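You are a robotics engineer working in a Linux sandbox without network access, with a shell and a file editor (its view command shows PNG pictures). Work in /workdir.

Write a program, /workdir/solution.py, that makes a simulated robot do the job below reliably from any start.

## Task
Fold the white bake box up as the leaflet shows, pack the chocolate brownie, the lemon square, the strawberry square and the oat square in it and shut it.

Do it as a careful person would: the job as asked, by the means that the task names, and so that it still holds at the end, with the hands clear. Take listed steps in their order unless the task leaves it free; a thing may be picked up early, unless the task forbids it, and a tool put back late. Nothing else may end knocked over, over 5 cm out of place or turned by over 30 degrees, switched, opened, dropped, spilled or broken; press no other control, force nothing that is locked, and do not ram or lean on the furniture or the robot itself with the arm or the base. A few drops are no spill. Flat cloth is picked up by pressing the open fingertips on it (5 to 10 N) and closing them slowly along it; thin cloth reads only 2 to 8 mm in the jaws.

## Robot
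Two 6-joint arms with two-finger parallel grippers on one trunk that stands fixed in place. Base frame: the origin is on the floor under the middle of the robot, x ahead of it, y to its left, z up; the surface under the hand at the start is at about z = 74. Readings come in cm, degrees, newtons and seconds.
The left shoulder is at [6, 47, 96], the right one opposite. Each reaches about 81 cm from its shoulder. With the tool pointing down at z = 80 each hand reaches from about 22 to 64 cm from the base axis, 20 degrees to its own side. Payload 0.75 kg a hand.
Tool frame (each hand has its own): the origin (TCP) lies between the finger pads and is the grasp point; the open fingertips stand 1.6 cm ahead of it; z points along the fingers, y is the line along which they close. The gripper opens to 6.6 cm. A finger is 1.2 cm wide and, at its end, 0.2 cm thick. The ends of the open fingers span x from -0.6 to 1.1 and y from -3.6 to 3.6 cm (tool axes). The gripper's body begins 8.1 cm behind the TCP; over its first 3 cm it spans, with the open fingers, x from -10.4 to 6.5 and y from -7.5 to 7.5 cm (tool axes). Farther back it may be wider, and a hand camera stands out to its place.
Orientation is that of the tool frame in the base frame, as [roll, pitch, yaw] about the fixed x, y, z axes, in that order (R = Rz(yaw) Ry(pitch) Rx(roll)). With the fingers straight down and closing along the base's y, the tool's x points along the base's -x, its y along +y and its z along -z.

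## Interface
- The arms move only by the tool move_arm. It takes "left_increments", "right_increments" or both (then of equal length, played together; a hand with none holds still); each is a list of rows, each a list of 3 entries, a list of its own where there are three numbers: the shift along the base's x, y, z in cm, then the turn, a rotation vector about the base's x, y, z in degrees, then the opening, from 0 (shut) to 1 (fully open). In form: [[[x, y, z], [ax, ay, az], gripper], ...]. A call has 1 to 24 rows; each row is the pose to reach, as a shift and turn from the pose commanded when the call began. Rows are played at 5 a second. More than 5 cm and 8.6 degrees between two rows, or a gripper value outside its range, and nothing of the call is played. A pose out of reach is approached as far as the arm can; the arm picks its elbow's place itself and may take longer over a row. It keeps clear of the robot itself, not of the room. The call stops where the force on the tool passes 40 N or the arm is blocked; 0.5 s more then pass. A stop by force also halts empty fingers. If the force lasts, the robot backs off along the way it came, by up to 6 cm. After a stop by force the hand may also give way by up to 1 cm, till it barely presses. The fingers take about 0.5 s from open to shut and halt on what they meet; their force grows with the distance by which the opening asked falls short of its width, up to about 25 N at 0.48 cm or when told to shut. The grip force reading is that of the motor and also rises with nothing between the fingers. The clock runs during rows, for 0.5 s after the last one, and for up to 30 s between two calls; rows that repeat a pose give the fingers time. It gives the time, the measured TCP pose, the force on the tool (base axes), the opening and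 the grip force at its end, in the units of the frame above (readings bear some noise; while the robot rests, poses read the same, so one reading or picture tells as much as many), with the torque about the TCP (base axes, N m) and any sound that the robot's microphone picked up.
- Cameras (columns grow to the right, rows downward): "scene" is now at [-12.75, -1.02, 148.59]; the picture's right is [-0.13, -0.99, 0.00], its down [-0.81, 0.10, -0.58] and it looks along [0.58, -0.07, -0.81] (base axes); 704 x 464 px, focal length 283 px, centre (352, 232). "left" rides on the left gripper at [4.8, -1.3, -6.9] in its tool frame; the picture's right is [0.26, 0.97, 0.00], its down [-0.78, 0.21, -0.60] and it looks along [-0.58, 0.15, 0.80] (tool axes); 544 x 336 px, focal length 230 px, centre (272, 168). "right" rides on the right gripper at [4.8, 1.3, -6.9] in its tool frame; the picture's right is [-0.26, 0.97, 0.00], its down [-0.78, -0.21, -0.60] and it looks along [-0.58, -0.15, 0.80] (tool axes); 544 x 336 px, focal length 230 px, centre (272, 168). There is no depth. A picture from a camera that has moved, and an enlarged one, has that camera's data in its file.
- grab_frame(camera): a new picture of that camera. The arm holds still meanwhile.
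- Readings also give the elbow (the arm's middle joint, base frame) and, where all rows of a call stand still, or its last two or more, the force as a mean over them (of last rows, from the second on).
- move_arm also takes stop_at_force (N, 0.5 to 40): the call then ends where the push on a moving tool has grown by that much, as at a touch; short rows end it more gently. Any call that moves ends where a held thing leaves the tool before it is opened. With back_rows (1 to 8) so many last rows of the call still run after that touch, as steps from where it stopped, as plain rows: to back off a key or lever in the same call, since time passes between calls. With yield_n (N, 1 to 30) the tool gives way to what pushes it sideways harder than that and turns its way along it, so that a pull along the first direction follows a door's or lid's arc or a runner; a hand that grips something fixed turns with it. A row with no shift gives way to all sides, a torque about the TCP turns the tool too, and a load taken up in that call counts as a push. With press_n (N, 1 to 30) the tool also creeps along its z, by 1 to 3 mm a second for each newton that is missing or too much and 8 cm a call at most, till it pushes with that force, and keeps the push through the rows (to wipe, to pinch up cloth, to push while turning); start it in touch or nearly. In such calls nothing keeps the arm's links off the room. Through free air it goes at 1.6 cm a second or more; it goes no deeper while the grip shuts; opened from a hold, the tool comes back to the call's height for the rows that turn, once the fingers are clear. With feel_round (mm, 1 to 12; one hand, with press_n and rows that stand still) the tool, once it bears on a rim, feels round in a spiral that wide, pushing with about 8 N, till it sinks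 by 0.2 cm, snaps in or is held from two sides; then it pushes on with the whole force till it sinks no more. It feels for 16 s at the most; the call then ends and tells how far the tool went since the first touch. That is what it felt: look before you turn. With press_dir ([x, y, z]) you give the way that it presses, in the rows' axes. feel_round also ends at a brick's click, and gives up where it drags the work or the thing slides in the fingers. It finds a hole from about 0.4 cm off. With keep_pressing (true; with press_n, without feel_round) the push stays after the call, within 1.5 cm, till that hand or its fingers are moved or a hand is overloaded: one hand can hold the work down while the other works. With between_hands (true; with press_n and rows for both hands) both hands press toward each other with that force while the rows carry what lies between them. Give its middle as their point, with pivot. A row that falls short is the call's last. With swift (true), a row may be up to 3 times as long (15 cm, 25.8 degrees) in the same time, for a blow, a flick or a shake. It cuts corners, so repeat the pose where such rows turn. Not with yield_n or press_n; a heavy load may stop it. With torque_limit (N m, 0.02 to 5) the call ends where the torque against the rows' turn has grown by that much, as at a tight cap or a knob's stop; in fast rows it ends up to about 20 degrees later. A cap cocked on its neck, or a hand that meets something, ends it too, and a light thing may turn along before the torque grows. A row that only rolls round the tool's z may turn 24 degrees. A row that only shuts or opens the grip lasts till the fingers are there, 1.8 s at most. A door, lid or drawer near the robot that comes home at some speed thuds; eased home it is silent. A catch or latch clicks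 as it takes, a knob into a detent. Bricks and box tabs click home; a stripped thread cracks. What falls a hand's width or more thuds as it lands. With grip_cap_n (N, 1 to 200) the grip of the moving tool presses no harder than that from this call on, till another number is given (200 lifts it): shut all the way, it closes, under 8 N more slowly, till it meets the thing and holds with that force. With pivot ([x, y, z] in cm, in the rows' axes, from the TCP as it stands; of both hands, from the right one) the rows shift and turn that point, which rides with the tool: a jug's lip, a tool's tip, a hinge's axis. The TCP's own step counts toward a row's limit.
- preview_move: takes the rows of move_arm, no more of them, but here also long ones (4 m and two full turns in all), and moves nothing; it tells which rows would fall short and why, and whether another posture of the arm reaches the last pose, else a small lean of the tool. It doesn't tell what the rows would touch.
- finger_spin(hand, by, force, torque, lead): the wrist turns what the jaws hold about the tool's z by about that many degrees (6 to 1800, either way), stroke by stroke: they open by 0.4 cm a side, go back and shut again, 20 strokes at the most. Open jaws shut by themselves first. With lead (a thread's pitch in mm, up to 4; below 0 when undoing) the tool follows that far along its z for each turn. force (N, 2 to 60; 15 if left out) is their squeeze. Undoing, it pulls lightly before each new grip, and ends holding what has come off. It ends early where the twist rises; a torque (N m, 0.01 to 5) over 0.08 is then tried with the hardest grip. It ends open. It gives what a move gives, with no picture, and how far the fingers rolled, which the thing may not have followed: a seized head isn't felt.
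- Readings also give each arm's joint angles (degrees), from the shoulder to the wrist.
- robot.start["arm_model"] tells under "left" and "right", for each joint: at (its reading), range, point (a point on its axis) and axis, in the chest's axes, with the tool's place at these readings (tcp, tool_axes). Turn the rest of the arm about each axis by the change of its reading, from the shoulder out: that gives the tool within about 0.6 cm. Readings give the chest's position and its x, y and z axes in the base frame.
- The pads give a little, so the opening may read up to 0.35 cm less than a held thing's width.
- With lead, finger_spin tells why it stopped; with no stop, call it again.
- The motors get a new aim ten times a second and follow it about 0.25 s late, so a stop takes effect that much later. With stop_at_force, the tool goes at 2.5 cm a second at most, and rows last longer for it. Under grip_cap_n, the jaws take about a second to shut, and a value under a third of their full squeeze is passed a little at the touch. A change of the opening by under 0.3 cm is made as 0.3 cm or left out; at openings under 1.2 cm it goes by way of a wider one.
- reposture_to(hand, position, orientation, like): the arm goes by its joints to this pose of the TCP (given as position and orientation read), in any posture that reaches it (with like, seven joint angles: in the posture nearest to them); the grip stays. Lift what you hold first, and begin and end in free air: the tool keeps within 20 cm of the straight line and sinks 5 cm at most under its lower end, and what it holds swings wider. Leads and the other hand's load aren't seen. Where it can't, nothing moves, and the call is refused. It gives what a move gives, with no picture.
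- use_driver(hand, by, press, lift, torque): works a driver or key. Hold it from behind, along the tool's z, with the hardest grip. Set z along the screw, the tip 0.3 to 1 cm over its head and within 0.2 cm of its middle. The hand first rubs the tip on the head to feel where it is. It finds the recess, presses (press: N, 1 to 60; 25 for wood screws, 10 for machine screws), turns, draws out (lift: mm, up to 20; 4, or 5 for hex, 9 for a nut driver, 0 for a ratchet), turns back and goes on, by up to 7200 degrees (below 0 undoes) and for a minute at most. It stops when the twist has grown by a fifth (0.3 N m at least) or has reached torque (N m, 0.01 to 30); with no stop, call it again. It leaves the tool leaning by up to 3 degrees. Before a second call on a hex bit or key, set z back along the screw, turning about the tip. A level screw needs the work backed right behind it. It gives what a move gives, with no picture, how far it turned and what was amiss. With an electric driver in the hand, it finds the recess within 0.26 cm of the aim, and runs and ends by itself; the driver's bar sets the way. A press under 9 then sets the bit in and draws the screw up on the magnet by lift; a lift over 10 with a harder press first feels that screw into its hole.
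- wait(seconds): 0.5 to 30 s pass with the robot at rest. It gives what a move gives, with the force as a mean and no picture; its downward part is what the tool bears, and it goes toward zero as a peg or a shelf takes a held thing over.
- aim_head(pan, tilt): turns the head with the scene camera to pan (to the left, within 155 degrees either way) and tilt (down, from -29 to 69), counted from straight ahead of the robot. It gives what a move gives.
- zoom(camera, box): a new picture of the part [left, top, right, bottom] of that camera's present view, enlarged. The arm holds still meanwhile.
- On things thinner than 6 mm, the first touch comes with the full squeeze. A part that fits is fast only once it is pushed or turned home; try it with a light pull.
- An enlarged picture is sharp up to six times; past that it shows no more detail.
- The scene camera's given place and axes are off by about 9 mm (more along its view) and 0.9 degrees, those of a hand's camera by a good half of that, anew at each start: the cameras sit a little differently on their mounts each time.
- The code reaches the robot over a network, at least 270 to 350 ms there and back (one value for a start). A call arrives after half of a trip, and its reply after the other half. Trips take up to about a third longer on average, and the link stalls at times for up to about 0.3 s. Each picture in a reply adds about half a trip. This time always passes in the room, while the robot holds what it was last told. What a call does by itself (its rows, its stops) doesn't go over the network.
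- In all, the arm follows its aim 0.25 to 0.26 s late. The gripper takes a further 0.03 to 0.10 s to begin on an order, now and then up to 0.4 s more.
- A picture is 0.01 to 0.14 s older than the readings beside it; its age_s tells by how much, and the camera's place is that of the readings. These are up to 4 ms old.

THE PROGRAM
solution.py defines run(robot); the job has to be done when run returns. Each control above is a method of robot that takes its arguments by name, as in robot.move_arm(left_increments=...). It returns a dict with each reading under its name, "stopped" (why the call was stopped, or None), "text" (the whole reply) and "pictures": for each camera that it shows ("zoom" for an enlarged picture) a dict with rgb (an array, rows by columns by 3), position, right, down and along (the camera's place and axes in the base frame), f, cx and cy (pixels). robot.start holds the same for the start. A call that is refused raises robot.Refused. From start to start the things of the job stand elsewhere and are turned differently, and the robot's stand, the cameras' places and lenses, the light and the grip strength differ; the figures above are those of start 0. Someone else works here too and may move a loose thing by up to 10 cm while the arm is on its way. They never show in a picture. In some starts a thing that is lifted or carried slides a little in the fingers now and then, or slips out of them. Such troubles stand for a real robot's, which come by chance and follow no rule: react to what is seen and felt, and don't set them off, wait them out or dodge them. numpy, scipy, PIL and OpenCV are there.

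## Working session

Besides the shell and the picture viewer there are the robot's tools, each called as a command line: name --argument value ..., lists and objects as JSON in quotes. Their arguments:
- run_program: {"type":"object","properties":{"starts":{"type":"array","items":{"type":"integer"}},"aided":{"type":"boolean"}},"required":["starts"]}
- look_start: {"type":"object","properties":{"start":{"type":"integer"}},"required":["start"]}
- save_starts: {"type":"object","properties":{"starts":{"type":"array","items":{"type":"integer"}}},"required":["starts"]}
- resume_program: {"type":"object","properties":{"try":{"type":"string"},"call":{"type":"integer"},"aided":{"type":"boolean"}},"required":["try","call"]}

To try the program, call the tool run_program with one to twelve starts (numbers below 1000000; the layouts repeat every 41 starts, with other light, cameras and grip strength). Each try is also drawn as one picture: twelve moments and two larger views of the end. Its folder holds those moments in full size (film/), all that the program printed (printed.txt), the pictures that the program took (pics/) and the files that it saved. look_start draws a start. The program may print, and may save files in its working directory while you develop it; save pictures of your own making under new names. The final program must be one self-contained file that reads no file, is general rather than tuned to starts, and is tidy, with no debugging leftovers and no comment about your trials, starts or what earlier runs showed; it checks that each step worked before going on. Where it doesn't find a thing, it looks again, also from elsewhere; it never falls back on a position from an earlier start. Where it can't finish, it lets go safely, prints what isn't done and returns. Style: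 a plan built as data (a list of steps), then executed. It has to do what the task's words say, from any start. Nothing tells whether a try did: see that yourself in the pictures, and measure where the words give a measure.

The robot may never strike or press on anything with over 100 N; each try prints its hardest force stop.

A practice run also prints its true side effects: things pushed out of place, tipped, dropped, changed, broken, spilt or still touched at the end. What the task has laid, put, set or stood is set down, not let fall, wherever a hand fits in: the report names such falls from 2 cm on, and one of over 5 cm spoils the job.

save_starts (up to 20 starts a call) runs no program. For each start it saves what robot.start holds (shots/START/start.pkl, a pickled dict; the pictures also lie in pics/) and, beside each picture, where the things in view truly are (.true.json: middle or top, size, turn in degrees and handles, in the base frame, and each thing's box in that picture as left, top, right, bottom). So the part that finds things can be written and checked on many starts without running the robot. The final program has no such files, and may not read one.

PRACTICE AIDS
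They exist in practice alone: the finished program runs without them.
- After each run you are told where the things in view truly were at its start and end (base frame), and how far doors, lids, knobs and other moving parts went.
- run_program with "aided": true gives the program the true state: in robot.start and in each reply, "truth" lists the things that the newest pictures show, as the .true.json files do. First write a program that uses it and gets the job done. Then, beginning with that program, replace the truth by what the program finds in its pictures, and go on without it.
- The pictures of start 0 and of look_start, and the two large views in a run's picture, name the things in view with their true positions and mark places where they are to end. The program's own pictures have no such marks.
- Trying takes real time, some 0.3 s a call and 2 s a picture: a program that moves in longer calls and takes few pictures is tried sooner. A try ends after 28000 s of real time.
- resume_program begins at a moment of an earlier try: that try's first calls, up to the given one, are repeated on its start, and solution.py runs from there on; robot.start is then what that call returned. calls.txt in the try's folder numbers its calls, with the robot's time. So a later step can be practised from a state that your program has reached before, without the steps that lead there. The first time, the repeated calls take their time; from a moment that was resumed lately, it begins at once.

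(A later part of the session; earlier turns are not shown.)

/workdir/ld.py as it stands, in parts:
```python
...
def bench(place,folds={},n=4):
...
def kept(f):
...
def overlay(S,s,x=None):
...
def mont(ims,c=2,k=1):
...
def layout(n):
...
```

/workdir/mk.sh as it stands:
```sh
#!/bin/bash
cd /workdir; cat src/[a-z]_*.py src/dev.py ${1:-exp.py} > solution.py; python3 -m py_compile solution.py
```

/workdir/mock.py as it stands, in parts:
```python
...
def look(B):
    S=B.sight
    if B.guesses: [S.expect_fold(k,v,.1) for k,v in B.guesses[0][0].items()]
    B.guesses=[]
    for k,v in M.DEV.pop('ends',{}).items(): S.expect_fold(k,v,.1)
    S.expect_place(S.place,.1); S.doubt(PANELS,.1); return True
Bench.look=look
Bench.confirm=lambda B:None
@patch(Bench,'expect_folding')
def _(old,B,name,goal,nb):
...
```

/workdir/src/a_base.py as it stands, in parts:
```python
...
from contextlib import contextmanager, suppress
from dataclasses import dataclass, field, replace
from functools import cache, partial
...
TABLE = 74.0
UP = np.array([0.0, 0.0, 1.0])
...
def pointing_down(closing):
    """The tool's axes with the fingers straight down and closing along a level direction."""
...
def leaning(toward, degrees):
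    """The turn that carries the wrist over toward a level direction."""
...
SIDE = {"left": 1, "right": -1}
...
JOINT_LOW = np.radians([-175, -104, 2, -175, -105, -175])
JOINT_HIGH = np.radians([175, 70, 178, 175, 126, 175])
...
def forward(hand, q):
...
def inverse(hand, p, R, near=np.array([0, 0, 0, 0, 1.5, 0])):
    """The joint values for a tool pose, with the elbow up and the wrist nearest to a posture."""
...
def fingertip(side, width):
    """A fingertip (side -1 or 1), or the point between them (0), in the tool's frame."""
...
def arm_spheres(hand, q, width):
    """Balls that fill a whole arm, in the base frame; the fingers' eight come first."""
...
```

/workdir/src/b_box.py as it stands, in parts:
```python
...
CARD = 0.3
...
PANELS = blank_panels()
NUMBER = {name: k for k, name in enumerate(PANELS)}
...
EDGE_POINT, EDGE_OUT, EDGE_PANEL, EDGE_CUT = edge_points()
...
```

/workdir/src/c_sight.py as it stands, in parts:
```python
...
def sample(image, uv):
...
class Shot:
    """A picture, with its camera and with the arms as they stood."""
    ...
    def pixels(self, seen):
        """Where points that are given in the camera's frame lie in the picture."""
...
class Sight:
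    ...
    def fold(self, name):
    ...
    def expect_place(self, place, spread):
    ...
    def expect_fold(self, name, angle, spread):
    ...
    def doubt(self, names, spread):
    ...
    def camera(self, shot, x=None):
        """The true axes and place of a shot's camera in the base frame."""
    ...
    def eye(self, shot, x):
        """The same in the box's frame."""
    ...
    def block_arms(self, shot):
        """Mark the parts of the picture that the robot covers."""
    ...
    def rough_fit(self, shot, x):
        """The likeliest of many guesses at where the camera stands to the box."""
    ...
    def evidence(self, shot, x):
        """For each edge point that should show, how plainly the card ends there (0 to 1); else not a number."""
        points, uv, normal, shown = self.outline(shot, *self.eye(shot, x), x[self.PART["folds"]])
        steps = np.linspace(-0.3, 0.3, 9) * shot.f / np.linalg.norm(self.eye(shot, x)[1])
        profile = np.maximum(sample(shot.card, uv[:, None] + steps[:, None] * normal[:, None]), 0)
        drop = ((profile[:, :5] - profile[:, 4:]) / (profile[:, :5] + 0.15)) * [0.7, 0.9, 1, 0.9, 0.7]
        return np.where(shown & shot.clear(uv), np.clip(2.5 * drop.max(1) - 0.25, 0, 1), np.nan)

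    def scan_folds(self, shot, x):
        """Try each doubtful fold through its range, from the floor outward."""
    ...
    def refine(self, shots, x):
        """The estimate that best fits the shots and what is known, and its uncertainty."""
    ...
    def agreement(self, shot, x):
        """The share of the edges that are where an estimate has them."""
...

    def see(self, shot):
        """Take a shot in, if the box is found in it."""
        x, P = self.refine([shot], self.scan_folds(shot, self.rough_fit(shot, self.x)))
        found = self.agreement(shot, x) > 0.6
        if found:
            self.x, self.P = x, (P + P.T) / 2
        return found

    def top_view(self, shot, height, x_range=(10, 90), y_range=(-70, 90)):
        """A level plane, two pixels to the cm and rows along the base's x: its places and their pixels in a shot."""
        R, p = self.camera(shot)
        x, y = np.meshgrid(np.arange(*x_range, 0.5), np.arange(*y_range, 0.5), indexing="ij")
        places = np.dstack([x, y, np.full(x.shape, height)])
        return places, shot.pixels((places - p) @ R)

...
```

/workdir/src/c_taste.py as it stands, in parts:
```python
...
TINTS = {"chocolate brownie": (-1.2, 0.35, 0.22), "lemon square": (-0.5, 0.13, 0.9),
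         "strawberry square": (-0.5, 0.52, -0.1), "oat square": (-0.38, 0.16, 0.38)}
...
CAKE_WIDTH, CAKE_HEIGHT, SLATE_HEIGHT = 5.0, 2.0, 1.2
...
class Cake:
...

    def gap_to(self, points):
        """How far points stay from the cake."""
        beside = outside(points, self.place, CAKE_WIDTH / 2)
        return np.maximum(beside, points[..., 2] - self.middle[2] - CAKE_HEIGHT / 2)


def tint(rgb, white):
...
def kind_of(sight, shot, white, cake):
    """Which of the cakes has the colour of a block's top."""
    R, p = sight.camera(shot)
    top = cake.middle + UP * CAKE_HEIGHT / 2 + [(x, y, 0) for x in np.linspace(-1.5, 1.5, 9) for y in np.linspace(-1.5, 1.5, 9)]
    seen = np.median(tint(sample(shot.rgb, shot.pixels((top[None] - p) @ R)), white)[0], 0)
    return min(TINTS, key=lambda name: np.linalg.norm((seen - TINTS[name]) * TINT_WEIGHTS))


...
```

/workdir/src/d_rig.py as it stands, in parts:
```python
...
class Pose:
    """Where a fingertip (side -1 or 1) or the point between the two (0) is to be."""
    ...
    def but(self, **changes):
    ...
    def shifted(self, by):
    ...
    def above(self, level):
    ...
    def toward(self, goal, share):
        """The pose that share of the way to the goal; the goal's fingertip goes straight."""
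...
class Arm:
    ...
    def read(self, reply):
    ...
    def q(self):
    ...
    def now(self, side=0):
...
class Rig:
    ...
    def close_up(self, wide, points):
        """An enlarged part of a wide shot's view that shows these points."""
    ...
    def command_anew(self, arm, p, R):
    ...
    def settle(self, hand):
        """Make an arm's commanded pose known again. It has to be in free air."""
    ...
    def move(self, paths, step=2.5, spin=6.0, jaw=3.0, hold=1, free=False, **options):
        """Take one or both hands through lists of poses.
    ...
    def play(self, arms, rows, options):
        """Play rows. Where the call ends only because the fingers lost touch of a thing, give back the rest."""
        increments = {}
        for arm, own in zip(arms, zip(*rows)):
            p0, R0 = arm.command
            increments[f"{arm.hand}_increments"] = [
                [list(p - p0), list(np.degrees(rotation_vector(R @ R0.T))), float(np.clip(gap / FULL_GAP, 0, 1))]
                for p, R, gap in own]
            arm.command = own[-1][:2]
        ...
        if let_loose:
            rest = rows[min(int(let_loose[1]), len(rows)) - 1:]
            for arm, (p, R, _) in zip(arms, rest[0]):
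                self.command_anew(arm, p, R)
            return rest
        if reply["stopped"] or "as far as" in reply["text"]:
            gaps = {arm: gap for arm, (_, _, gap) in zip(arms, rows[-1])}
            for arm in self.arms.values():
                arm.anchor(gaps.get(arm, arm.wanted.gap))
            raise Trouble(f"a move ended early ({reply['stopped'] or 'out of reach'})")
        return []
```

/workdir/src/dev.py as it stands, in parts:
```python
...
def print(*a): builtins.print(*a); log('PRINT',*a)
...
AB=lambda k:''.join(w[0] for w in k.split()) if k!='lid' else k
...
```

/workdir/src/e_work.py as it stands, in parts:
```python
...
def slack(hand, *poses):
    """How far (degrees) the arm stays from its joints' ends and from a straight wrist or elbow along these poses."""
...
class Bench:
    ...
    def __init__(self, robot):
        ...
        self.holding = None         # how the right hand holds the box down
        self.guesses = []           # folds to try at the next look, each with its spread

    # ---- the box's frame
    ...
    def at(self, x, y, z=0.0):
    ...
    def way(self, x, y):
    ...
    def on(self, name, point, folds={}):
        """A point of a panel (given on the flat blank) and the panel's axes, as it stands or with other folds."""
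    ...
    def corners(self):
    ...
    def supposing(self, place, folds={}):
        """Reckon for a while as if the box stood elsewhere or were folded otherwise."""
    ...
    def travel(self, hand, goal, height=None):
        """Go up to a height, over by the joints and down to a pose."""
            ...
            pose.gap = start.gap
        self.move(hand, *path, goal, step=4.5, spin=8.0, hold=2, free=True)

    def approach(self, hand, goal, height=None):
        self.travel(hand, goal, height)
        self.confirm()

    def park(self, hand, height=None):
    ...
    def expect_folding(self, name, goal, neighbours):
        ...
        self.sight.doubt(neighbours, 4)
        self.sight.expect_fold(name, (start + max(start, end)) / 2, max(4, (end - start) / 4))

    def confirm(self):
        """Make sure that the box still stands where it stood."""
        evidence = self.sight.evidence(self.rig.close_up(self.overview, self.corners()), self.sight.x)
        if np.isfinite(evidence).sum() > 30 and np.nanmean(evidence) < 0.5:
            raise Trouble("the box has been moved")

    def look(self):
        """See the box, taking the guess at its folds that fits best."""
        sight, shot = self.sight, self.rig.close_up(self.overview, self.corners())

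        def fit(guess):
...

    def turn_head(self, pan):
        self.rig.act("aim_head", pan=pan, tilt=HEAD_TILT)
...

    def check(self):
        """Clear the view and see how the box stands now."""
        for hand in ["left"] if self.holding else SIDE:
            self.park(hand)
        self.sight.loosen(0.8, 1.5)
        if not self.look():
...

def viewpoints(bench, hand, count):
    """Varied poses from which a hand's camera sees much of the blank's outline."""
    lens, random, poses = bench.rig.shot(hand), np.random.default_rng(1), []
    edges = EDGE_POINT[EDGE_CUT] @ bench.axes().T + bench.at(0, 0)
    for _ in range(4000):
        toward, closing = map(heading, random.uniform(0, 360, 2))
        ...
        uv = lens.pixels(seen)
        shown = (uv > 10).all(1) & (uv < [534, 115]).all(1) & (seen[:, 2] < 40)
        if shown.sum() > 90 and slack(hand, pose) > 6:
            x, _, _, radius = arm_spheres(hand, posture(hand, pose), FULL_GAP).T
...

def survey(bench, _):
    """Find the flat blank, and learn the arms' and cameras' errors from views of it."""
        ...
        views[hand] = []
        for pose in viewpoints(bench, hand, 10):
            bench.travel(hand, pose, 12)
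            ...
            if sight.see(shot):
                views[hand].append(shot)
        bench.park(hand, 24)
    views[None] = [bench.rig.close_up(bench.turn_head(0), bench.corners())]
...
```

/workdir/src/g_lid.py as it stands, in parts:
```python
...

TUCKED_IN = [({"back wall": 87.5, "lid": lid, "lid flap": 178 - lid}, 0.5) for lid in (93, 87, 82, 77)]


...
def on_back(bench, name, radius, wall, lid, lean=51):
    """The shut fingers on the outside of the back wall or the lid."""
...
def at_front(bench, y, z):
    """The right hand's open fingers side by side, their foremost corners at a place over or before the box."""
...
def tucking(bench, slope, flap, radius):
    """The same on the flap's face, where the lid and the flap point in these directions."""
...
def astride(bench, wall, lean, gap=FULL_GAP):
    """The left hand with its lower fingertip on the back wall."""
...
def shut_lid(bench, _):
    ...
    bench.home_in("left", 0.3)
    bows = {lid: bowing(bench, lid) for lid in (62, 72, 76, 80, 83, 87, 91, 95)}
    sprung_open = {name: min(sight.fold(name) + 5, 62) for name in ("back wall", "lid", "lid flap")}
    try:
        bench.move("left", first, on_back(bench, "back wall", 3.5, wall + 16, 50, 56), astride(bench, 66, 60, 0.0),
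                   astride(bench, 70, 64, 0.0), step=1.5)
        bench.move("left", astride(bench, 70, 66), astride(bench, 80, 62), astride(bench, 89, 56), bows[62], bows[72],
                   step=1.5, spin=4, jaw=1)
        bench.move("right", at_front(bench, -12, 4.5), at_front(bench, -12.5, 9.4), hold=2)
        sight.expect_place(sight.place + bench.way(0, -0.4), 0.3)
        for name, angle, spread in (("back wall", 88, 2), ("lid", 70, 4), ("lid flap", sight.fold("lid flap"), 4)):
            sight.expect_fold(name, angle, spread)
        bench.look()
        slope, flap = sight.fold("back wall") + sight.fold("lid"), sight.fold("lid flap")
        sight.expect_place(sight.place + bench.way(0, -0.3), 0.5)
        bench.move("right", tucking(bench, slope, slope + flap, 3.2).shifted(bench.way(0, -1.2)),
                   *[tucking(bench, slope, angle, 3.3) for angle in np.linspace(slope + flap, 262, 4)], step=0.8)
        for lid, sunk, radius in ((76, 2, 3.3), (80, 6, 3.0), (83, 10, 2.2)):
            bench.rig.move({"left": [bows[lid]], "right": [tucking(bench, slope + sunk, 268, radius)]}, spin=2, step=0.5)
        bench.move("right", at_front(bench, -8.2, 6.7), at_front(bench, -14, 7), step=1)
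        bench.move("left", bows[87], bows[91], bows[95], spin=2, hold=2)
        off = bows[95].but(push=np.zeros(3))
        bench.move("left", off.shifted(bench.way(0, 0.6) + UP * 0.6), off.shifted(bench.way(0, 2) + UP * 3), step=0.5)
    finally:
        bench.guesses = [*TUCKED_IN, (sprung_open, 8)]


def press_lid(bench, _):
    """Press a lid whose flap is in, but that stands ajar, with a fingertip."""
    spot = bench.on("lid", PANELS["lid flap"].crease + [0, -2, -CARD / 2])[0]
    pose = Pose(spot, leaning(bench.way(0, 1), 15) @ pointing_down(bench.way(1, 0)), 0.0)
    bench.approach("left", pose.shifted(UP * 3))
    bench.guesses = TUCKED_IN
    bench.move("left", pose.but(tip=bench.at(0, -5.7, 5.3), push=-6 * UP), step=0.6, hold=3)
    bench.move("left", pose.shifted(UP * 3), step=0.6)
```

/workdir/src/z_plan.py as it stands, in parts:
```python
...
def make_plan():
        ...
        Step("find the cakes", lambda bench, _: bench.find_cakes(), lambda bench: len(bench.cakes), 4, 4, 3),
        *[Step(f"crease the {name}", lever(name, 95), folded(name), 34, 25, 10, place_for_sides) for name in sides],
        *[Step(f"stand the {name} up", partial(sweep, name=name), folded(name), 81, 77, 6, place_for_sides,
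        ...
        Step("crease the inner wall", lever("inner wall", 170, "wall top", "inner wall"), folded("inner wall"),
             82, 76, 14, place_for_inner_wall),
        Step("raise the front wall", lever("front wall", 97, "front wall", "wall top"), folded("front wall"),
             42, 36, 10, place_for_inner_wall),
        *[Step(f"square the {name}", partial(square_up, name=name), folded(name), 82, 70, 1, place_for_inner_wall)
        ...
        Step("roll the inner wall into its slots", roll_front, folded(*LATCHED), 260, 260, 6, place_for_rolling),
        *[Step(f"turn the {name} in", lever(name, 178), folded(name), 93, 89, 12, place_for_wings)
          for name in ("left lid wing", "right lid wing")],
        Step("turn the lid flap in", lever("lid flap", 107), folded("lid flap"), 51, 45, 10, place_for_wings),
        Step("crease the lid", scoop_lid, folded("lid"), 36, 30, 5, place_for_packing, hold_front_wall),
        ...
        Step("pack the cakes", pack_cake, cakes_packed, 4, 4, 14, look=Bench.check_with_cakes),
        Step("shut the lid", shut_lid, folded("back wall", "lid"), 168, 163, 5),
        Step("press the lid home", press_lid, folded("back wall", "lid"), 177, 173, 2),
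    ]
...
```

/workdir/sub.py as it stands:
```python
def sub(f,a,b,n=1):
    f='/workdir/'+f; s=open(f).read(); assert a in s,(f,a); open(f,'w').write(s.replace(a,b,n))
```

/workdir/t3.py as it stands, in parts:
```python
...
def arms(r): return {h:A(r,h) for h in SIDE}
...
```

View /tmp/m.png

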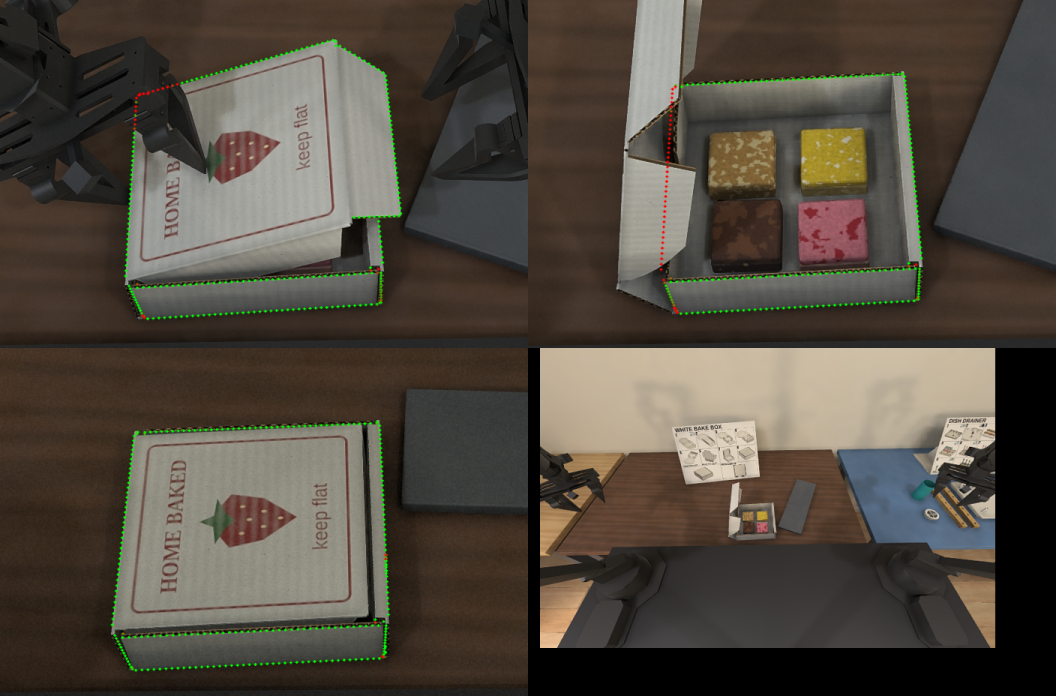

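```bash
cd /workdir && cat > /tmp/e.py <<'E'
from sub import sub
# a let-loose stop re-anchors both arms
sub('src/d_rig.py','''            for arm, (p, R, _) in zip(arms, rest[0]):
                self.command_anew(arm, p, R)
            return rest
''','''            for arm, (p, R, _) in zip(arms, rest[0]):
                arm.command = p, R
            for arm in self.arms.values():
                if not arm.adrift or arm in arms:
                    self.command_anew(arm, *arm.command)
            return rest
''')
s=open('src/e_work.py').read()
a=s.index('    def look(self):'); b=s.index('    def turn_head(')
s=s[:a]+'''    def look(self):
        return self.sight.see(self.box_shot())

'''+s[b:]
s=s.replace('''        self.guesses = []           # folds to try at the next look, each with its spread
''','')
s=s.replace('''    def confirm(self):
        """Make sure that the box still stands where it stood."""
        evidence = self.sight.evidence(self.rig.close_up(self.overview, self.corners()), self.sight.x)
''','''    def box_shot(self):
        return self.rig.close_up(self.overview, self.corners())

    def confirm(self):
        """Make sure that the box still stands where it stood."""
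        evidence = self.sight.evidence(self.box_shot(), self.sight.x)
''')
s=s.replace('''    def check(self):
        """Clear the view and see how the box stands now."""
        for hand in ["left"] if self.holding else SIDE:
            self.park(hand)
''','''    def clear_view(self):
        for hand in ["left"] if self.holding else SIDE:
            self.park(hand)

    def check(self):
        """See how the box stands now."""
        self.clear_view()
''')
open('src/e_work.py','w').write(s)
s=open('src/g_lid.py').read()
s=s.replace('''TUCKED_IN = [({"back wall": 87.5, "lid": lid, "lid flap": 178 - lid}, 0.5) for lid in (93, 87, 82, 77)]
''','''TUCKED_IN = [{"back wall": 87.5, "lid": lid, "lid flap": 178 - lid} for lid in (93, 87, 82, 77)]
SPRUNG_OPEN = {"back wall": 42, "lid": 50, "lid flap": 50}
''')
a=s.index('    sprung_open = {')
s=s[:a]+'''    bench.move("left", first, on_back(bench, "back wall", 3.5, wall + 16, 50, 56), astride(bench, 66, 60, 0.0),
               astride(bench, 70, 64, 0.0), step=1.5)
    bench.move("left", astride(bench, 70, 66), astride(bench, 80, 62), astride(bench, 89, 56), bows[62], bows[72],
               step=1.5, spin=4, jaw=1)
    bench.move("right", at_front(bench, -12, 4.5), at_front(bench, -12.5, 9.4), hold=2)
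    sight.expect_place(sight.place + bench.way(0, -0.4), 0.3)
    for name, angle, spread in (("back wall", 88, 2), ("lid", 70, 4), ("lid flap", sight.fold("lid flap"), 4)):
        sight.expect_fold(name, angle, spread)
    bench.look()
    slope, flap = sight.fold("back wall") + sight.fold("lid"), sight.fold("lid flap")
    sight.expect_place(sight.place + bench.way(0, -0.3), 0.5)
    bench.move("right", tucking(bench, slope, slope + flap, 3.0).shifted(bench.way(0, -1.2)),
               *[tucking(bench, slope, *turned) for turned in np.linspace((slope + flap, 3.0), (264, 2.6), 4)], step=0.8)
    for lid, sunk, radius in ((76, 0.5, 2.6), (80, 3.5, 2.6), (83, 7, 2.4), (85, 9, 2.2)):
        bench.rig.move({"left": [bows[lid]], "right": [tucking(bench, slope + sunk, 270, radius)]}, spin=2, step=0.5)
    bench.move("right", at_front(bench, -8.2, 6.7), at_front(bench, -14, 7), step=1)
    bench.move("left", bows[87], bows[91], bows[95], spin=2, hold=2)
    off = bows[95].but(push=np.zeros(3))
    bench.move("left", off.shifted(bench.way(0, 0.6) + UP * 0.6), off.shifted(bench.way(0, 2) + UP * 3), step=0.5)


def press_lid(bench, _):
    """Press a lid whose flap is in, but that stands ajar, with a fingertip."""
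    spot = bench.on("lid", PANELS["lid flap"].crease + [0, -2, -CARD / 2])[0]
    pose = Pose(spot, leaning(bench.way(0, 1), 15) @ pointing_down(bench.way(1, 0)), 0.0)
    bench.approach("left", pose.shifted(UP * 3))
    bench.move("left", pose.but(tip=bench.at(0, -5.7, 5.3), push=-6 * UP), step=0.6, hold=3)
    bench.move("left", pose.shifted(UP * 3), step=0.6)


def covered(bench, shot):
    """Whether a shot shows white card where the cakes lie."""
    R, p = bench.sight.camera(shot)
    tops = np.array([cake.top() for cake in bench.cakes.values()])
    tints = tint(sample(shot.rgb, shot.pixels((tops - p) @ R)), bench.white[None])
    return np.mean(abs(tints[..., 1:]).sum(-1) < 0.2) > 0.5


def check_lid(bench):
    """See whether the lid has sprung open again, or else how far down it lies."""
    bench.clear_view()
    sight, shot = bench.sight, bench.box_shot()

    def fit(folds):
        with bench.supposing(sight.place, folds):
            return np.nansum(sight.evidence(shot, sight.rough_fit(shot, sight.x)) - 0.4)

    folds, spread = (max(TUCKED_IN, key=fit), 0.5) if covered(bench, shot) else (SPRUNG_OPEN, 8)
    for name, angle in folds.items():
        sight.expect_fold(name, angle, spread)
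    bench.check()
'''
s=s.replace("(62, 72, 76, 80, 83, 87, 91, 95)","(62, 72, 76, 80, 83, 85, 87, 91, 95)")
open('src/g_lid.py','w').write(s)
sub('src/c_taste.py','''    def gap_to(self, points):''','''    def top(self):
        """Points on the middle part of its top."""
        steps = np.linspace(-1.5, 1.5, 9)
        return self.middle + [(x, y, CAKE_HEIGHT / 2) for x in steps for y in steps]

    def gap_to(self, points):''')
s=open('src/c_taste.py').read()
a=s.index('    top = cake.middle + UP'); b=s.index('\n',a)+1
s=(s[:a]+s[b:]).replace('(top[None] - p)','(cake.top()[None] - p)')
open('src/c_taste.py','w').write(s)
sub('src/z_plan.py','168, 163, 5)','168, 163, 5, look=check_lid)')
sub('src/z_plan.py','177, 173, 2)','177, 173, 2, look=check_lid)')
sub('mock.py',"""    if B.guesses: [S.expect_fold(k,v,.1) for k,v in B.guesses[0][0].items()]
    B.guesses=[]
""","")
sub('mock.py',"Bench.look=look\n","Bench.look=look\nM.covered=lambda B,s:True\n")
E
PYTHONPATH=. python3 /tmp/e.py && ./mk.sh && cat > /tmp/v.py <<'E'
import sys; sys.path.insert(0,'/workdir')
from ld import *
for f in ('088_start0/keep/1087_see','088_start0/keep/1097_see','088_start18/keep/1040_see',sorted(glob.glob('/workdir/runs/087_start4/keep/*see.pkl'))[-1][14:-4]):
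    s,S,T=kept('/workdir/runs/'+f+'.pkl'); S.x=S.D['after']; R,p=S.camera(s)
    tops=np.array([Cake(np.array(T[k]['centre'])).top() for k in TINTS]); t=tint(sample(s.rgb,s.pixels((tops-p)@R)),S.D['white'][None]); print(f,np.mean(abs(t[...,1:]).sum(-1)<.2,1),np.median(abs(t[...,1:]).sum(-1),1))
ims=[]
for f in sorted(glob.glob('/workdir/runs/088_start0/keep/00[3-6]*right.pkl')):
    s,S,T=kept(f); S.block_arms(s); x,P=S.refine([s],S.scan_folds(s,S.rough_fit(s,S.x))); print(f[-14:],'%.2f'%S.agreement(s,x),np.isfinite(S.evidence(s,x)).sum()); ims.append(overlay(S,s,x))
mont(ims,3,.65)
E
python3 /tmp/v.py
```

```text
088_start0/keep/1087_see [0.96 0.96 0.96 0.56] [0.02 0.01 0.02 0.1 ]
088_start0/keep/1097_see [0.   0.02 0.   0.  ] [0.58 1.26 0.66 0.75]
088_start18/keep/1040_see [0.65 1.   0.88 1.  ] [0.03 0.02 0.03 0.03]
087_start4/keep/1260_see [1.   0.83 0.94 1.  ] [0.01 0.01 0.01 0.01]
0039_right.pkl 0.72 181
0041_right.pkl 0.60 350
0043_right.pkl 0.76 173
0045_right.pkl 0.78 241
0047_right.pkl 0.60 275
0049_right.pkl 0.59 214
0051_right.pkl 0.86 183
0053_right.pkl 0.82 179
0055_right.pkl 0.35 153
0057_right.pkl 0.56 134
```

View /tmp/m.png

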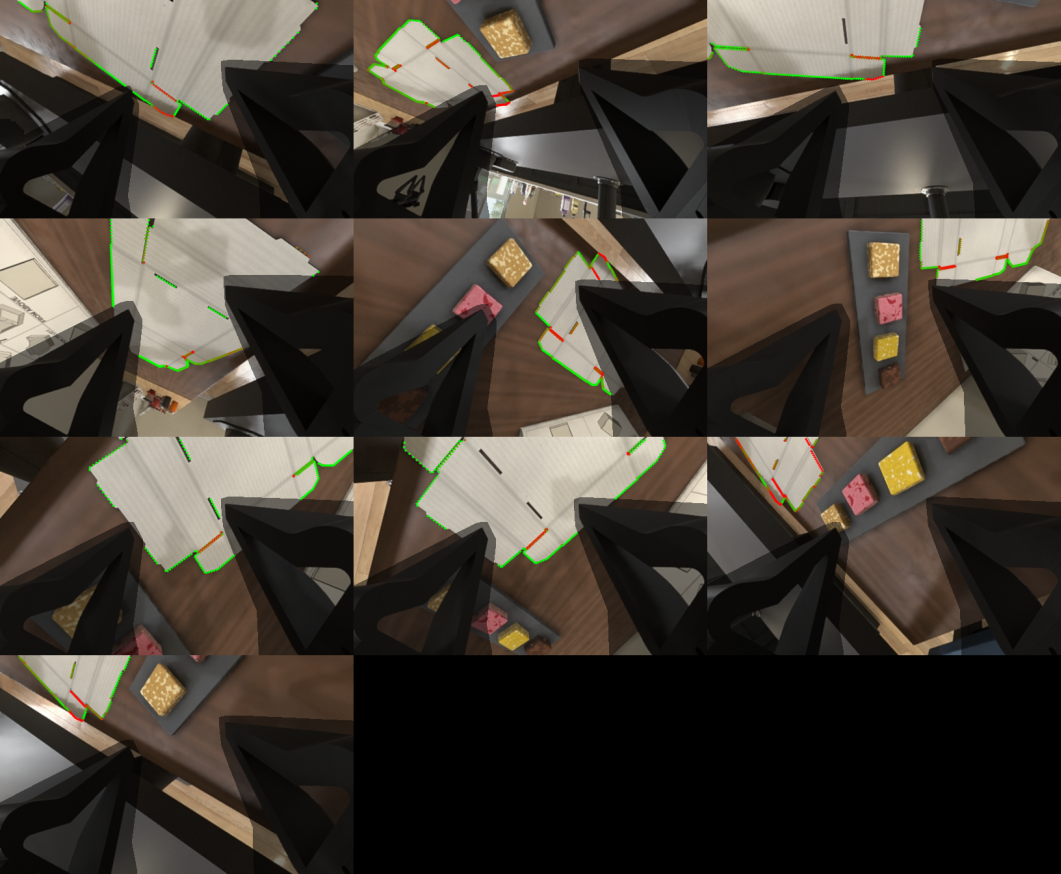

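```bash
cd /workdir && cat > /tmp/e.py <<'E'
from sub import sub
sub('src/c_sight.py',"steps = np.linspace(-0.3, 0.3, 9) * shot.f / np.linalg.norm(self.eye(shot, x)[1])","steps = np.linspace(-1, 1, 9) * max(3.0, 0.3 * shot.f / np.linalg.norm(self.eye(shot, x)[1]))")
sub('src/c_sight.py',"found = self.agreement(shot, x) > 0.6","found = self.agreement(shot, x) > (0.55 if shot.hand else 0.6)")
sub('src/e_work.py',"def viewpoints(bench, hand, count):","def viewpoints(bench, hand, count, seed):")
sub('src/e_work.py',"np.random.default_rng(1), []","np.random.default_rng(seed), []")
sub('src/e_work.py',"for _ in range(4000):","for _ in range(6000):")
sub('src/e_work.py',"& (seen[:, 2] < 40)","& (np.linalg.norm(seen, axis=1) < 36)")
sub('src/e_work.py',"slack(hand, pose) > 6:","slack(hand, pose, pose.above(TABLE + 12)) > 8:")
sub('src/e_work.py',"def survey(bench, _):","def survey(bench, attempt):")
sub('src/e_work.py',"viewpoints(bench, hand, 10)","viewpoints(bench, hand, 10, attempt)")
sub('src/e_work.py',"""                views[hand].append(shot)
        bench.park(hand, 24)""","""                views[hand].append(shot)
        bench.park(hand, 12)""")
E
PYTHONPATH=. python3 /tmp/e.py && ./mk.sh && cat > /tmp/v.py <<'E'
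import sys; sys.path.insert(0,'/workdir')
from ld import *
for r in ('0','1','14','8','3'):
  out=[]
  for f in sorted(glob.glob('/workdir/runs/088_start%s/keep/00[3-6]*right.pkl'%r))[:10] or sorted(glob.glob('/workdir/runs/088_start%s/keep/*right.pkl'%r))[:10]:
    s,S,T=kept(f); S.block_arms(s); x,P=S.refine([s],S.scan_folds(s,S.rough_fit(s,S.x))); out.append('%.2f@%.0f'%(S.agreement(s,x),np.linalg.norm(S.eye(s,x)[1])))
  print(r,*out)
E
python3 /tmp/v.py &
cat > t18.py <<'E'
from ld import *
import time
for n in map(int,sys.argv[1:]):
  T=layout(n); b=T['white bake box']; B=bench([*b['centre'][:2],b['yaw']],{},n)
  B.rig.shot=lambda h:Shot(B.rig.robot.start['pictures'][h],h,B0.arms)
  B0=bench([0,0,0],{},n); out=[]
  for h in SIDE:
    a=B.arms[h]; st=dict(m=99,z=99,x=0,n=0)
    def move(hand,*poses,**k):
        for g in poses:
            s0=a.wanted
            for u in (.25,.5,.75,1):
                p=s0.toward(g,u); q=a.q_wanted=inverse(h,p.tcp,p.R,a.q_wanted)
                st['m']=min(st['m'],np.degrees(min(*(q-JOINT_LOW),*(JOINT_HIGH-q),q[4]))-20*np.linalg.norm(forward(h,q)[0]-p.tcp)); sp=arm_spheres(h,q,6.6); st['z']=min(st['z'],(sp[:,2]-sp[:,3]).min()-74); st['x']=max(st['x'],((sp[:,0]+sp[:,3])-.59*(sp[:,2]-74))[sp[:,1]>0].max(initial=0))
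            a.wanted=g; st['n']+=1
    B.move=move; a.adrift=False; B.park(h,24); t=time.time(); V=viewpoints(B,h,10,0); t=time.time()-t
    for v in V: B.travel(h,v,12)
    B.park(h,12); out.append('%s n%d margin %.0f low %.1f far %.0f rows %d t%.0f'%(h,len(V),st['m'],st['z'],st['x'],st['n'],t))
  print(n,np.round(B.sight.place),*out,sep=' | ',flush=True)
E
python3 t18.py $(seq 0 19); wait
```

```text
0 | [ 36.  18. -17.] | left n10 margin 15 low 5.6 far 42 rows 206 t1 | right n10 margin 8 low 9.1 far 30 rows 183 t1
1 | [ 37.  26. -16.] | left n10 margin 10 low 11.4 far 42 rows 198 t1 | right n10 margin 8 low 7.4 far 32 rows 171 t1
2 | [32. 11. -3.] | left n10 margin 9 low 8.5 far 39 rows 186 t1 | right n10 margin 9 low 7.6 far 36 rows 195 t1
0 0.72@24 0.80@47 0.80@28 0.84@29 0.77@44 0.80@49 0.87@28 0.83@25 0.67@52 0.80@47
1 0.74@30 0.75@54 0.75@39 0.80@36 0.82@34 0.78@38 0.81@31 0.73@33 0.80@28 0.82@54
14 0.84@28 0.90@32 0.71@53 0.82@42 0.91@26 0.85@35 0.70@56 0.86@31 0.85@39 0.83@52
8 0.84@32 0.84@50 0.82@42 0.80@30 0.79@31 0.87@42 0.77@28 0.91@36 0.78@27 0.85@50
3 0.77@46 0.78@55 0.88@33 0.85@50 0.78@38 0.75@49 0.82@37 0.77@51 0.93@39 0.88@34
3 | [ 48.  26. -16.] | left n10 margin 10 low 9.1 far 45 rows 212 t1 | right n10 margin 11 low 9.0 far 39 rows 189 t1
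4 | [ 34.   7. -34.] | left n10 margin 11 low 9.8 far 43 rows 200 t1 | right n10 margin 13 low 6.0 far 34 rows 163 t1
5 | [32.  7. -9.] | left n10 margin 11 low 6.6 far 41 rows 208 t1 | right n10 margin 8 low 7.6 far 29 rows 191 t1
6 | [34. -4. 24.] | left n10 margin 14 low 8.4 far 39 rows 186 t1 | right n10 margin 8 low 7.7 far 29 rows 196 t1
7 | [30. 16.  8.] | left n10 margin 10 low 8.5 far 44 rows 205 t1 | right n10 margin 9 low 8.0 far 36 rows 186 t1
8 | [ 40.  21. -14.] | left n10 margin 15 low 5.6 far 40 rows 205 t1 | right n10 margin 10 low 9.2 far 40 rows 181 t1
9 | [ 37.  17. -17.] | left n10 margin 15 low 5.6 far 40 rows 204 t1 | right n10 margin 8 low 5.4 far 35 rows 171 t1
10 | [38. 12. 11.] | left n10 margin 12 low 6.7 far 43 rows 215 t1 | right n10 margin 8 low 7.0 far 39 rows 195 t1
11 | [ 32.   5. -22.] | left n10 margin 9 low 7.1 far 40 rows 196 t1 | right n10 margin 16 low 11.7 far 33 rows 180 t1
12 | [ 40.  23. -12.] | left n10 margin 15 low 5.6 far 43 rows 196 t1 | right n10 margin 10 low 9.2 far 37 rows 187 t1
13 | [42.  7. -9.] | left n10 margin 9 low 7.0 far 45 rows 197 t1 | right n10 margin 8 low 7.0 far 36 rows 185 t1
14 | [45. 22. -3.] | left n10 margin 11 low 7.3 far 39 rows 200 t1 | right n10 margin 10 low 8.8 far 36 rows 178 t1
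15 | [42.  8. -8.] | left n10 margin 9 low 7.8 far 45 rows 198 t1 | right n10 margin 8 low 6.0 far 36 rows 193 t1
16 | [27. 19. 11.] | left n10 margin 10 low 8.5 far 44 rows 203 t1 | right n10 margin 9 low 9.2 far 40 rows 186 t1
17 | [31. 15.  4.] | left n10 margin 9 low 9.3 far 42 rows 198 t1 | right n10 margin 9 low 8.0 far 38 rows 193 t1
18 | [48. 26. -2.] | left n10 margin 10 low 6.3 far 45 rows 211 t1 | right n10 margin 10 low 9.0 far 40 rows 174 t1
19 | [45. 15.  2.] | left n10 margin 15 low 8.6 far 47 rows 206 t1 | right n10 margin 9 low 8.9 far 35 rows 180 t1
```

```bash
cd /workdir && cat > /tmp/e.py <<'E'
from sub import sub
s=open('src/c_sight.py').read()
a=s.index('    def see(self, shot):'); b=s.index('    def top_view(')
s=s[:a]+'''    def fit(self, shot):
        return self.refine([shot], self.scan_folds(shot, self.rough_fit(shot, self.x)))

    def amiss(self, shot, x):
        """The panels whose edges are not where an estimate has them."""
        evidence = self.evidence(shot, x)
        own = {name: evidence[(EDGE_PANEL == k) & np.isfinite(evidence)] for name, k in NUMBER.items() if k}
        return [name for name, values in own.items() if len(values) > 12 and values.mean() < 0.4]

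    def see(self, shot):
        """Take a shot in, if the box is found in it. Panels that do not fit are sought over a wider range."""
        x, P = self.fit(shot)
        if not shot.hand and self.amiss(shot, x):
            wider = deepcopy(self)
            wider.doubt(self.amiss(shot, x), 10)
            second = wider.fit(shot)
            if self.agreement(shot, second[0]) > max(0.8, self.agreement(shot, x) + 0.07):
                x, P = second
        found = self.agreement(shot, x) > (0.55 if shot.hand else 0.6)
        if found:
            self.x, self.P = x, (P + P.T) / 2
        return found

'''+s[b:]
open('src/c_sight.py','w').write(s)
sub('src/a_base.py',"from dataclasses import","from copy import deepcopy\nfrom dataclasses import")
sub('src/e_work.py',"max(4, (end - start) / 4))","max(5, (end - start) / 3.5))")
sub('src/e_work.py',"""        self.move(hand, *path, goal, step=4.5, spin=8.0, hold=2, free=True)
""","""        self.move(hand, *path, goal, step=4.5, spin=8.0, hold=2, free=True)
        if np.linalg.norm(arm.now().tcp - goal.tcp) > 1.3:
            arm.adrift = True
            self.rig.settle(hand)
            self.move(hand, goal, hold=2)
""")
sub('src/z_plan.py',"34, 25, 10,","34, 25, 14,")
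sub('src/z_plan.py',"82, 76, 14,","82, 76, 20,")
sub('src/z_plan.py',"42, 36, 10,","42, 36, 14,")
sub('src/z_plan.py',"93, 89, 12,","93, 89, 20,")
sub('src/z_plan.py',"51, 45, 10,","51, 45, 14,")
E
PYTHONPATH=. python3 /tmp/e.py && ./mk.sh && cat > t19.py <<'E'
from ld import *
for r in sys.argv[1:]:
  for f in sorted(glob.glob('/workdir/runs/%s/keep/*see.pkl'%r)):
    s,S,T=kept(f); x=S.D['after']
    if S.amiss(s,x):
      S.block_arms(s); am=S.amiss(s,x)
      if not am: continue
      a0=S.agreement(s,x); S.see(s); d=np.flatnonzero(abs(S.x-x)[33:]>2.5); N=list(PANELS)
      print(r,f[-12:-8],'%.2f>%.2f'%(a0,S.agreement(s,S.x)),[AB(k) for k in am],['%s %.0f>%.0f (%.0f)'%(AB(N[k]),x[33+k],S.x[33+k],T.get(N[k],{}).get('now',-99)) for k in d],flush=True)
E
python3 t19.py 088_start18 088_start0 > /tmp/o1 & python3 t19.py 088_start3 087_start4 | tail -22; wait; tail -22 /tmp/o1
```

```text
087_start4 0218 0.88>0.89 ['bw'] []
087_start4 0771 0.92>0.92 ['rfe'] []
087_start4 0786 0.91>0.91 ['rfe'] []
087_start4 0804 0.92>0.92 ['rfe'] []
087_start4 0812 0.91>0.91 ['rfe'] []
087_start4 0829 0.92>0.92 ['rfe'] []
087_start4 0845 0.92>0.92 ['rfe'] []
087_start4 0891 0.91>0.92 ['rfe'] ['lf 2>-1 (0)', 'rlw 39>41 (42)']
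087_start4 0909 0.91>0.92 ['rfe'] []
087_start4 0926 0.91>0.92 ['rfe'] []
087_start4 0943 0.91>0.92 ['rfe'] []
087_start4 0953 0.91>0.91 ['rfe'] []
087_start4 0963 0.91>0.91 ['rfe'] []
087_start4 0971 0.91>0.92 ['rfe'] []
087_start4 0981 0.91>0.92 ['rfe'] []
087_start4 1004 0.91>0.92 ['rfe'] []
087_start4 1017 0.91>0.91 ['rfe'] []
087_start4 1031 0.90>0.91 ['rfe'] []
087_start4 1101 0.61>0.03 ['lf', 'llw', 'rlw'] []
087_start4 1127 0.63>0.61 ['lf'] []
087_start4 1150 0.71>0.65 ['lf'] []
087_start4 1260 0.79>0.80 ['lid'] []
088_start18 0681 0.92>0.92 ['rfe'] []
088_start18 0695 0.92>0.92 ['rfe'] []
088_start18 0712 0.92>0.92 ['rfe'] []
088_start18 0727 0.92>0.92 ['rfe'] []
088_start18 0742 0.91>0.91 ['rfe'] []
088_start18 0811 0.91>0.91 ['rfe'] []
088_start18 0824 0.91>0.91 ['rfe'] []
088_start18 0838 0.91>0.91 ['rfe'] []
088_start0 0216 0.93>0.93 ['fw'] []
088_start0 0232 0.91>0.91 ['fw'] []
088_start0 0249 0.87>0.87 ['fw', 'bw'] []
088_start0 0259 0.88>0.88 ['fw', 'bw'] []
088_start0 0639 0.92>0.92 ['rfe'] []
088_start0 0653 0.91>0.91 ['rfe'] []
088_start0 0669 0.92>0.92 ['rfe'] []
088_start0 0685 0.92>0.92 ['rfe'] []
088_start0 0704 0.92>0.92 ['rfe'] []
088_start0 0722 0.92>0.92 ['rfe'] []
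088_start0 0736 0.92>0.92 ['rfe'] []
088_start0 0750 0.92>0.92 ['rfe'] []
088_start0 0765 0.91>0.91 ['rfe'] []
088_start0 1097 0.78>0.78 ['lid'] []
```

```bash
cd /workdir && grep -v "\[\]$" /tmp/o1 | head; grep -n "^ *11[0-5][0-9] " runs/087_start4/log.txt | cut -c1-140; cat > /tmp/v.py <<'E'
import sys; sys.path.insert(0,'/workdir')
from ld import *
ims=[]
for f in ('087_start4/keep/1101_see','087_start4/keep/1127_see'):
    s,S,T=kept('/workdir/runs/'+f+'.pkl'); S.x=S.D['after']; ims.append(overlay(S,s))
mont(ims,2,.7)
E
python3 /tmp/v.py
```

```text
088_start18 0199 0.77>0.94 ['ls', 'lfe', 'lbe'] ['ls 39>55 (55)']
088_start18 0214 0.70>0.89 ['bw', 'ls', 'lfe', 'lbe'] ['ls 39>55 (55)']
088_start18 0224 0.71>0.87 ['bw', 'ls', 'lfe', 'lbe'] ['ls 39>56 (55)']
113:  1101 see 0.60 at 30.1,5.1,2 box 0.3,0.1,-0.1 lid=49(44)
115:  1127 see 0.63  box 0.3,0.0,-0.1 lid=49(44)
117:  1150 see 0.71  box 0.3,0.0,-0.0 bw=30 lid=49(44)
```

View /tmp/m.png

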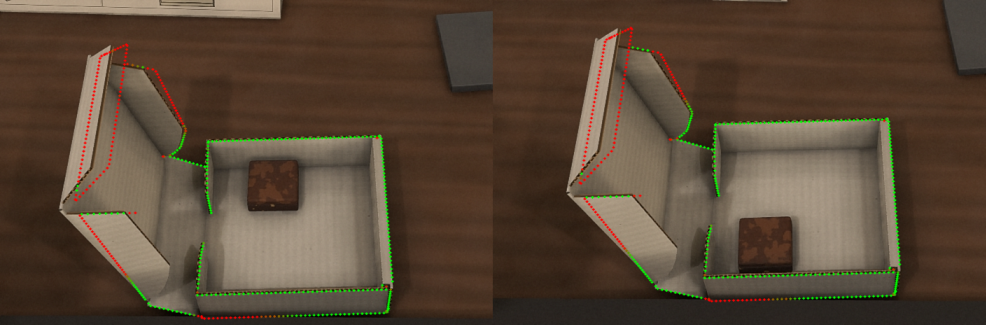

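```bash
cd /workdir && cat > /tmp/e.py <<'E'
from sub import sub
sub('src/c_sight.py','''        if not shot.hand and self.amiss(shot, x):
            wider = deepcopy(self)
            wider.doubt(self.amiss(shot, x), 10)
            second = wider.fit(shot)
            if self.agreement(shot, second[0]) > max(0.8, self.agreement(shot, x) + 0.07):
                x, P = second
''','''        amiss = self.amiss(shot, x) if not shot.hand and self.agreement(shot, x) < 0.87 else []
        parents = sorted({PANELS[name].parent for name in amiss} - {"floor"})
        for names in filter(None, [amiss, *([parent] for parent in parents)]):
            wider = deepcopy(self)
            wider.doubt(names, 10)
            second = wider.fit(shot)
            if self.agreement(shot, second[0]) > max(0.8, self.agreement(shot, x) + 0.07):
                x, P = second
''')
sub('t19.py',"if S.amiss(s,x):","if S.agreement(s,x)<.87:")
E
PYTHONPATH=. python3 /tmp/e.py && ./mk.sh && (python3 t19.py 088_start18 088_start0 087_start4 & python3 mock.py 0 | tail -2; wait)
```

```text
088_start18 0199 0.77>0.94 ['ls', 'lfe', 'lbe'] ['ls 39>55 (55)']
088_start18 0214 0.70>0.89 ['bw', 'ls', 'lfe', 'lbe'] ['ls 39>55 (55)']
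088_start18 0224 0.71>0.87 ['bw', 'ls', 'lfe', 'lbe'] ['ls 39>56 (55)']
088_start0 0249 0.87>0.87 ['fw', 'bw'] []
088_start0 1097 0.78>0.86 ['lid'] ['bw 88>94 (83)']
087_start4 0209 0.88>0.88 ['bw'] []
087_start4 0218 0.88>0.89 ['bw'] []
087_start4 1101 0.61>0.93 ['lf', 'llw', 'rlw'] ['lid 49>45 (44)']
087_start4 1127 0.63>0.93 ['lf'] ['lid 49>45 (44)']
087_start4 1150 0.71>0.93 ['lf'] ['lid 49>45 (44)']
087_start4 1260 0.79>0.80 ['lid'] []
The box is folded, packed and shut.
0 38,25,0 35,14,10 40,15,0 35,6,0 | cR12:0.79 lR12:0.79 sR-1:0.78 oL20:0.41 | 
```

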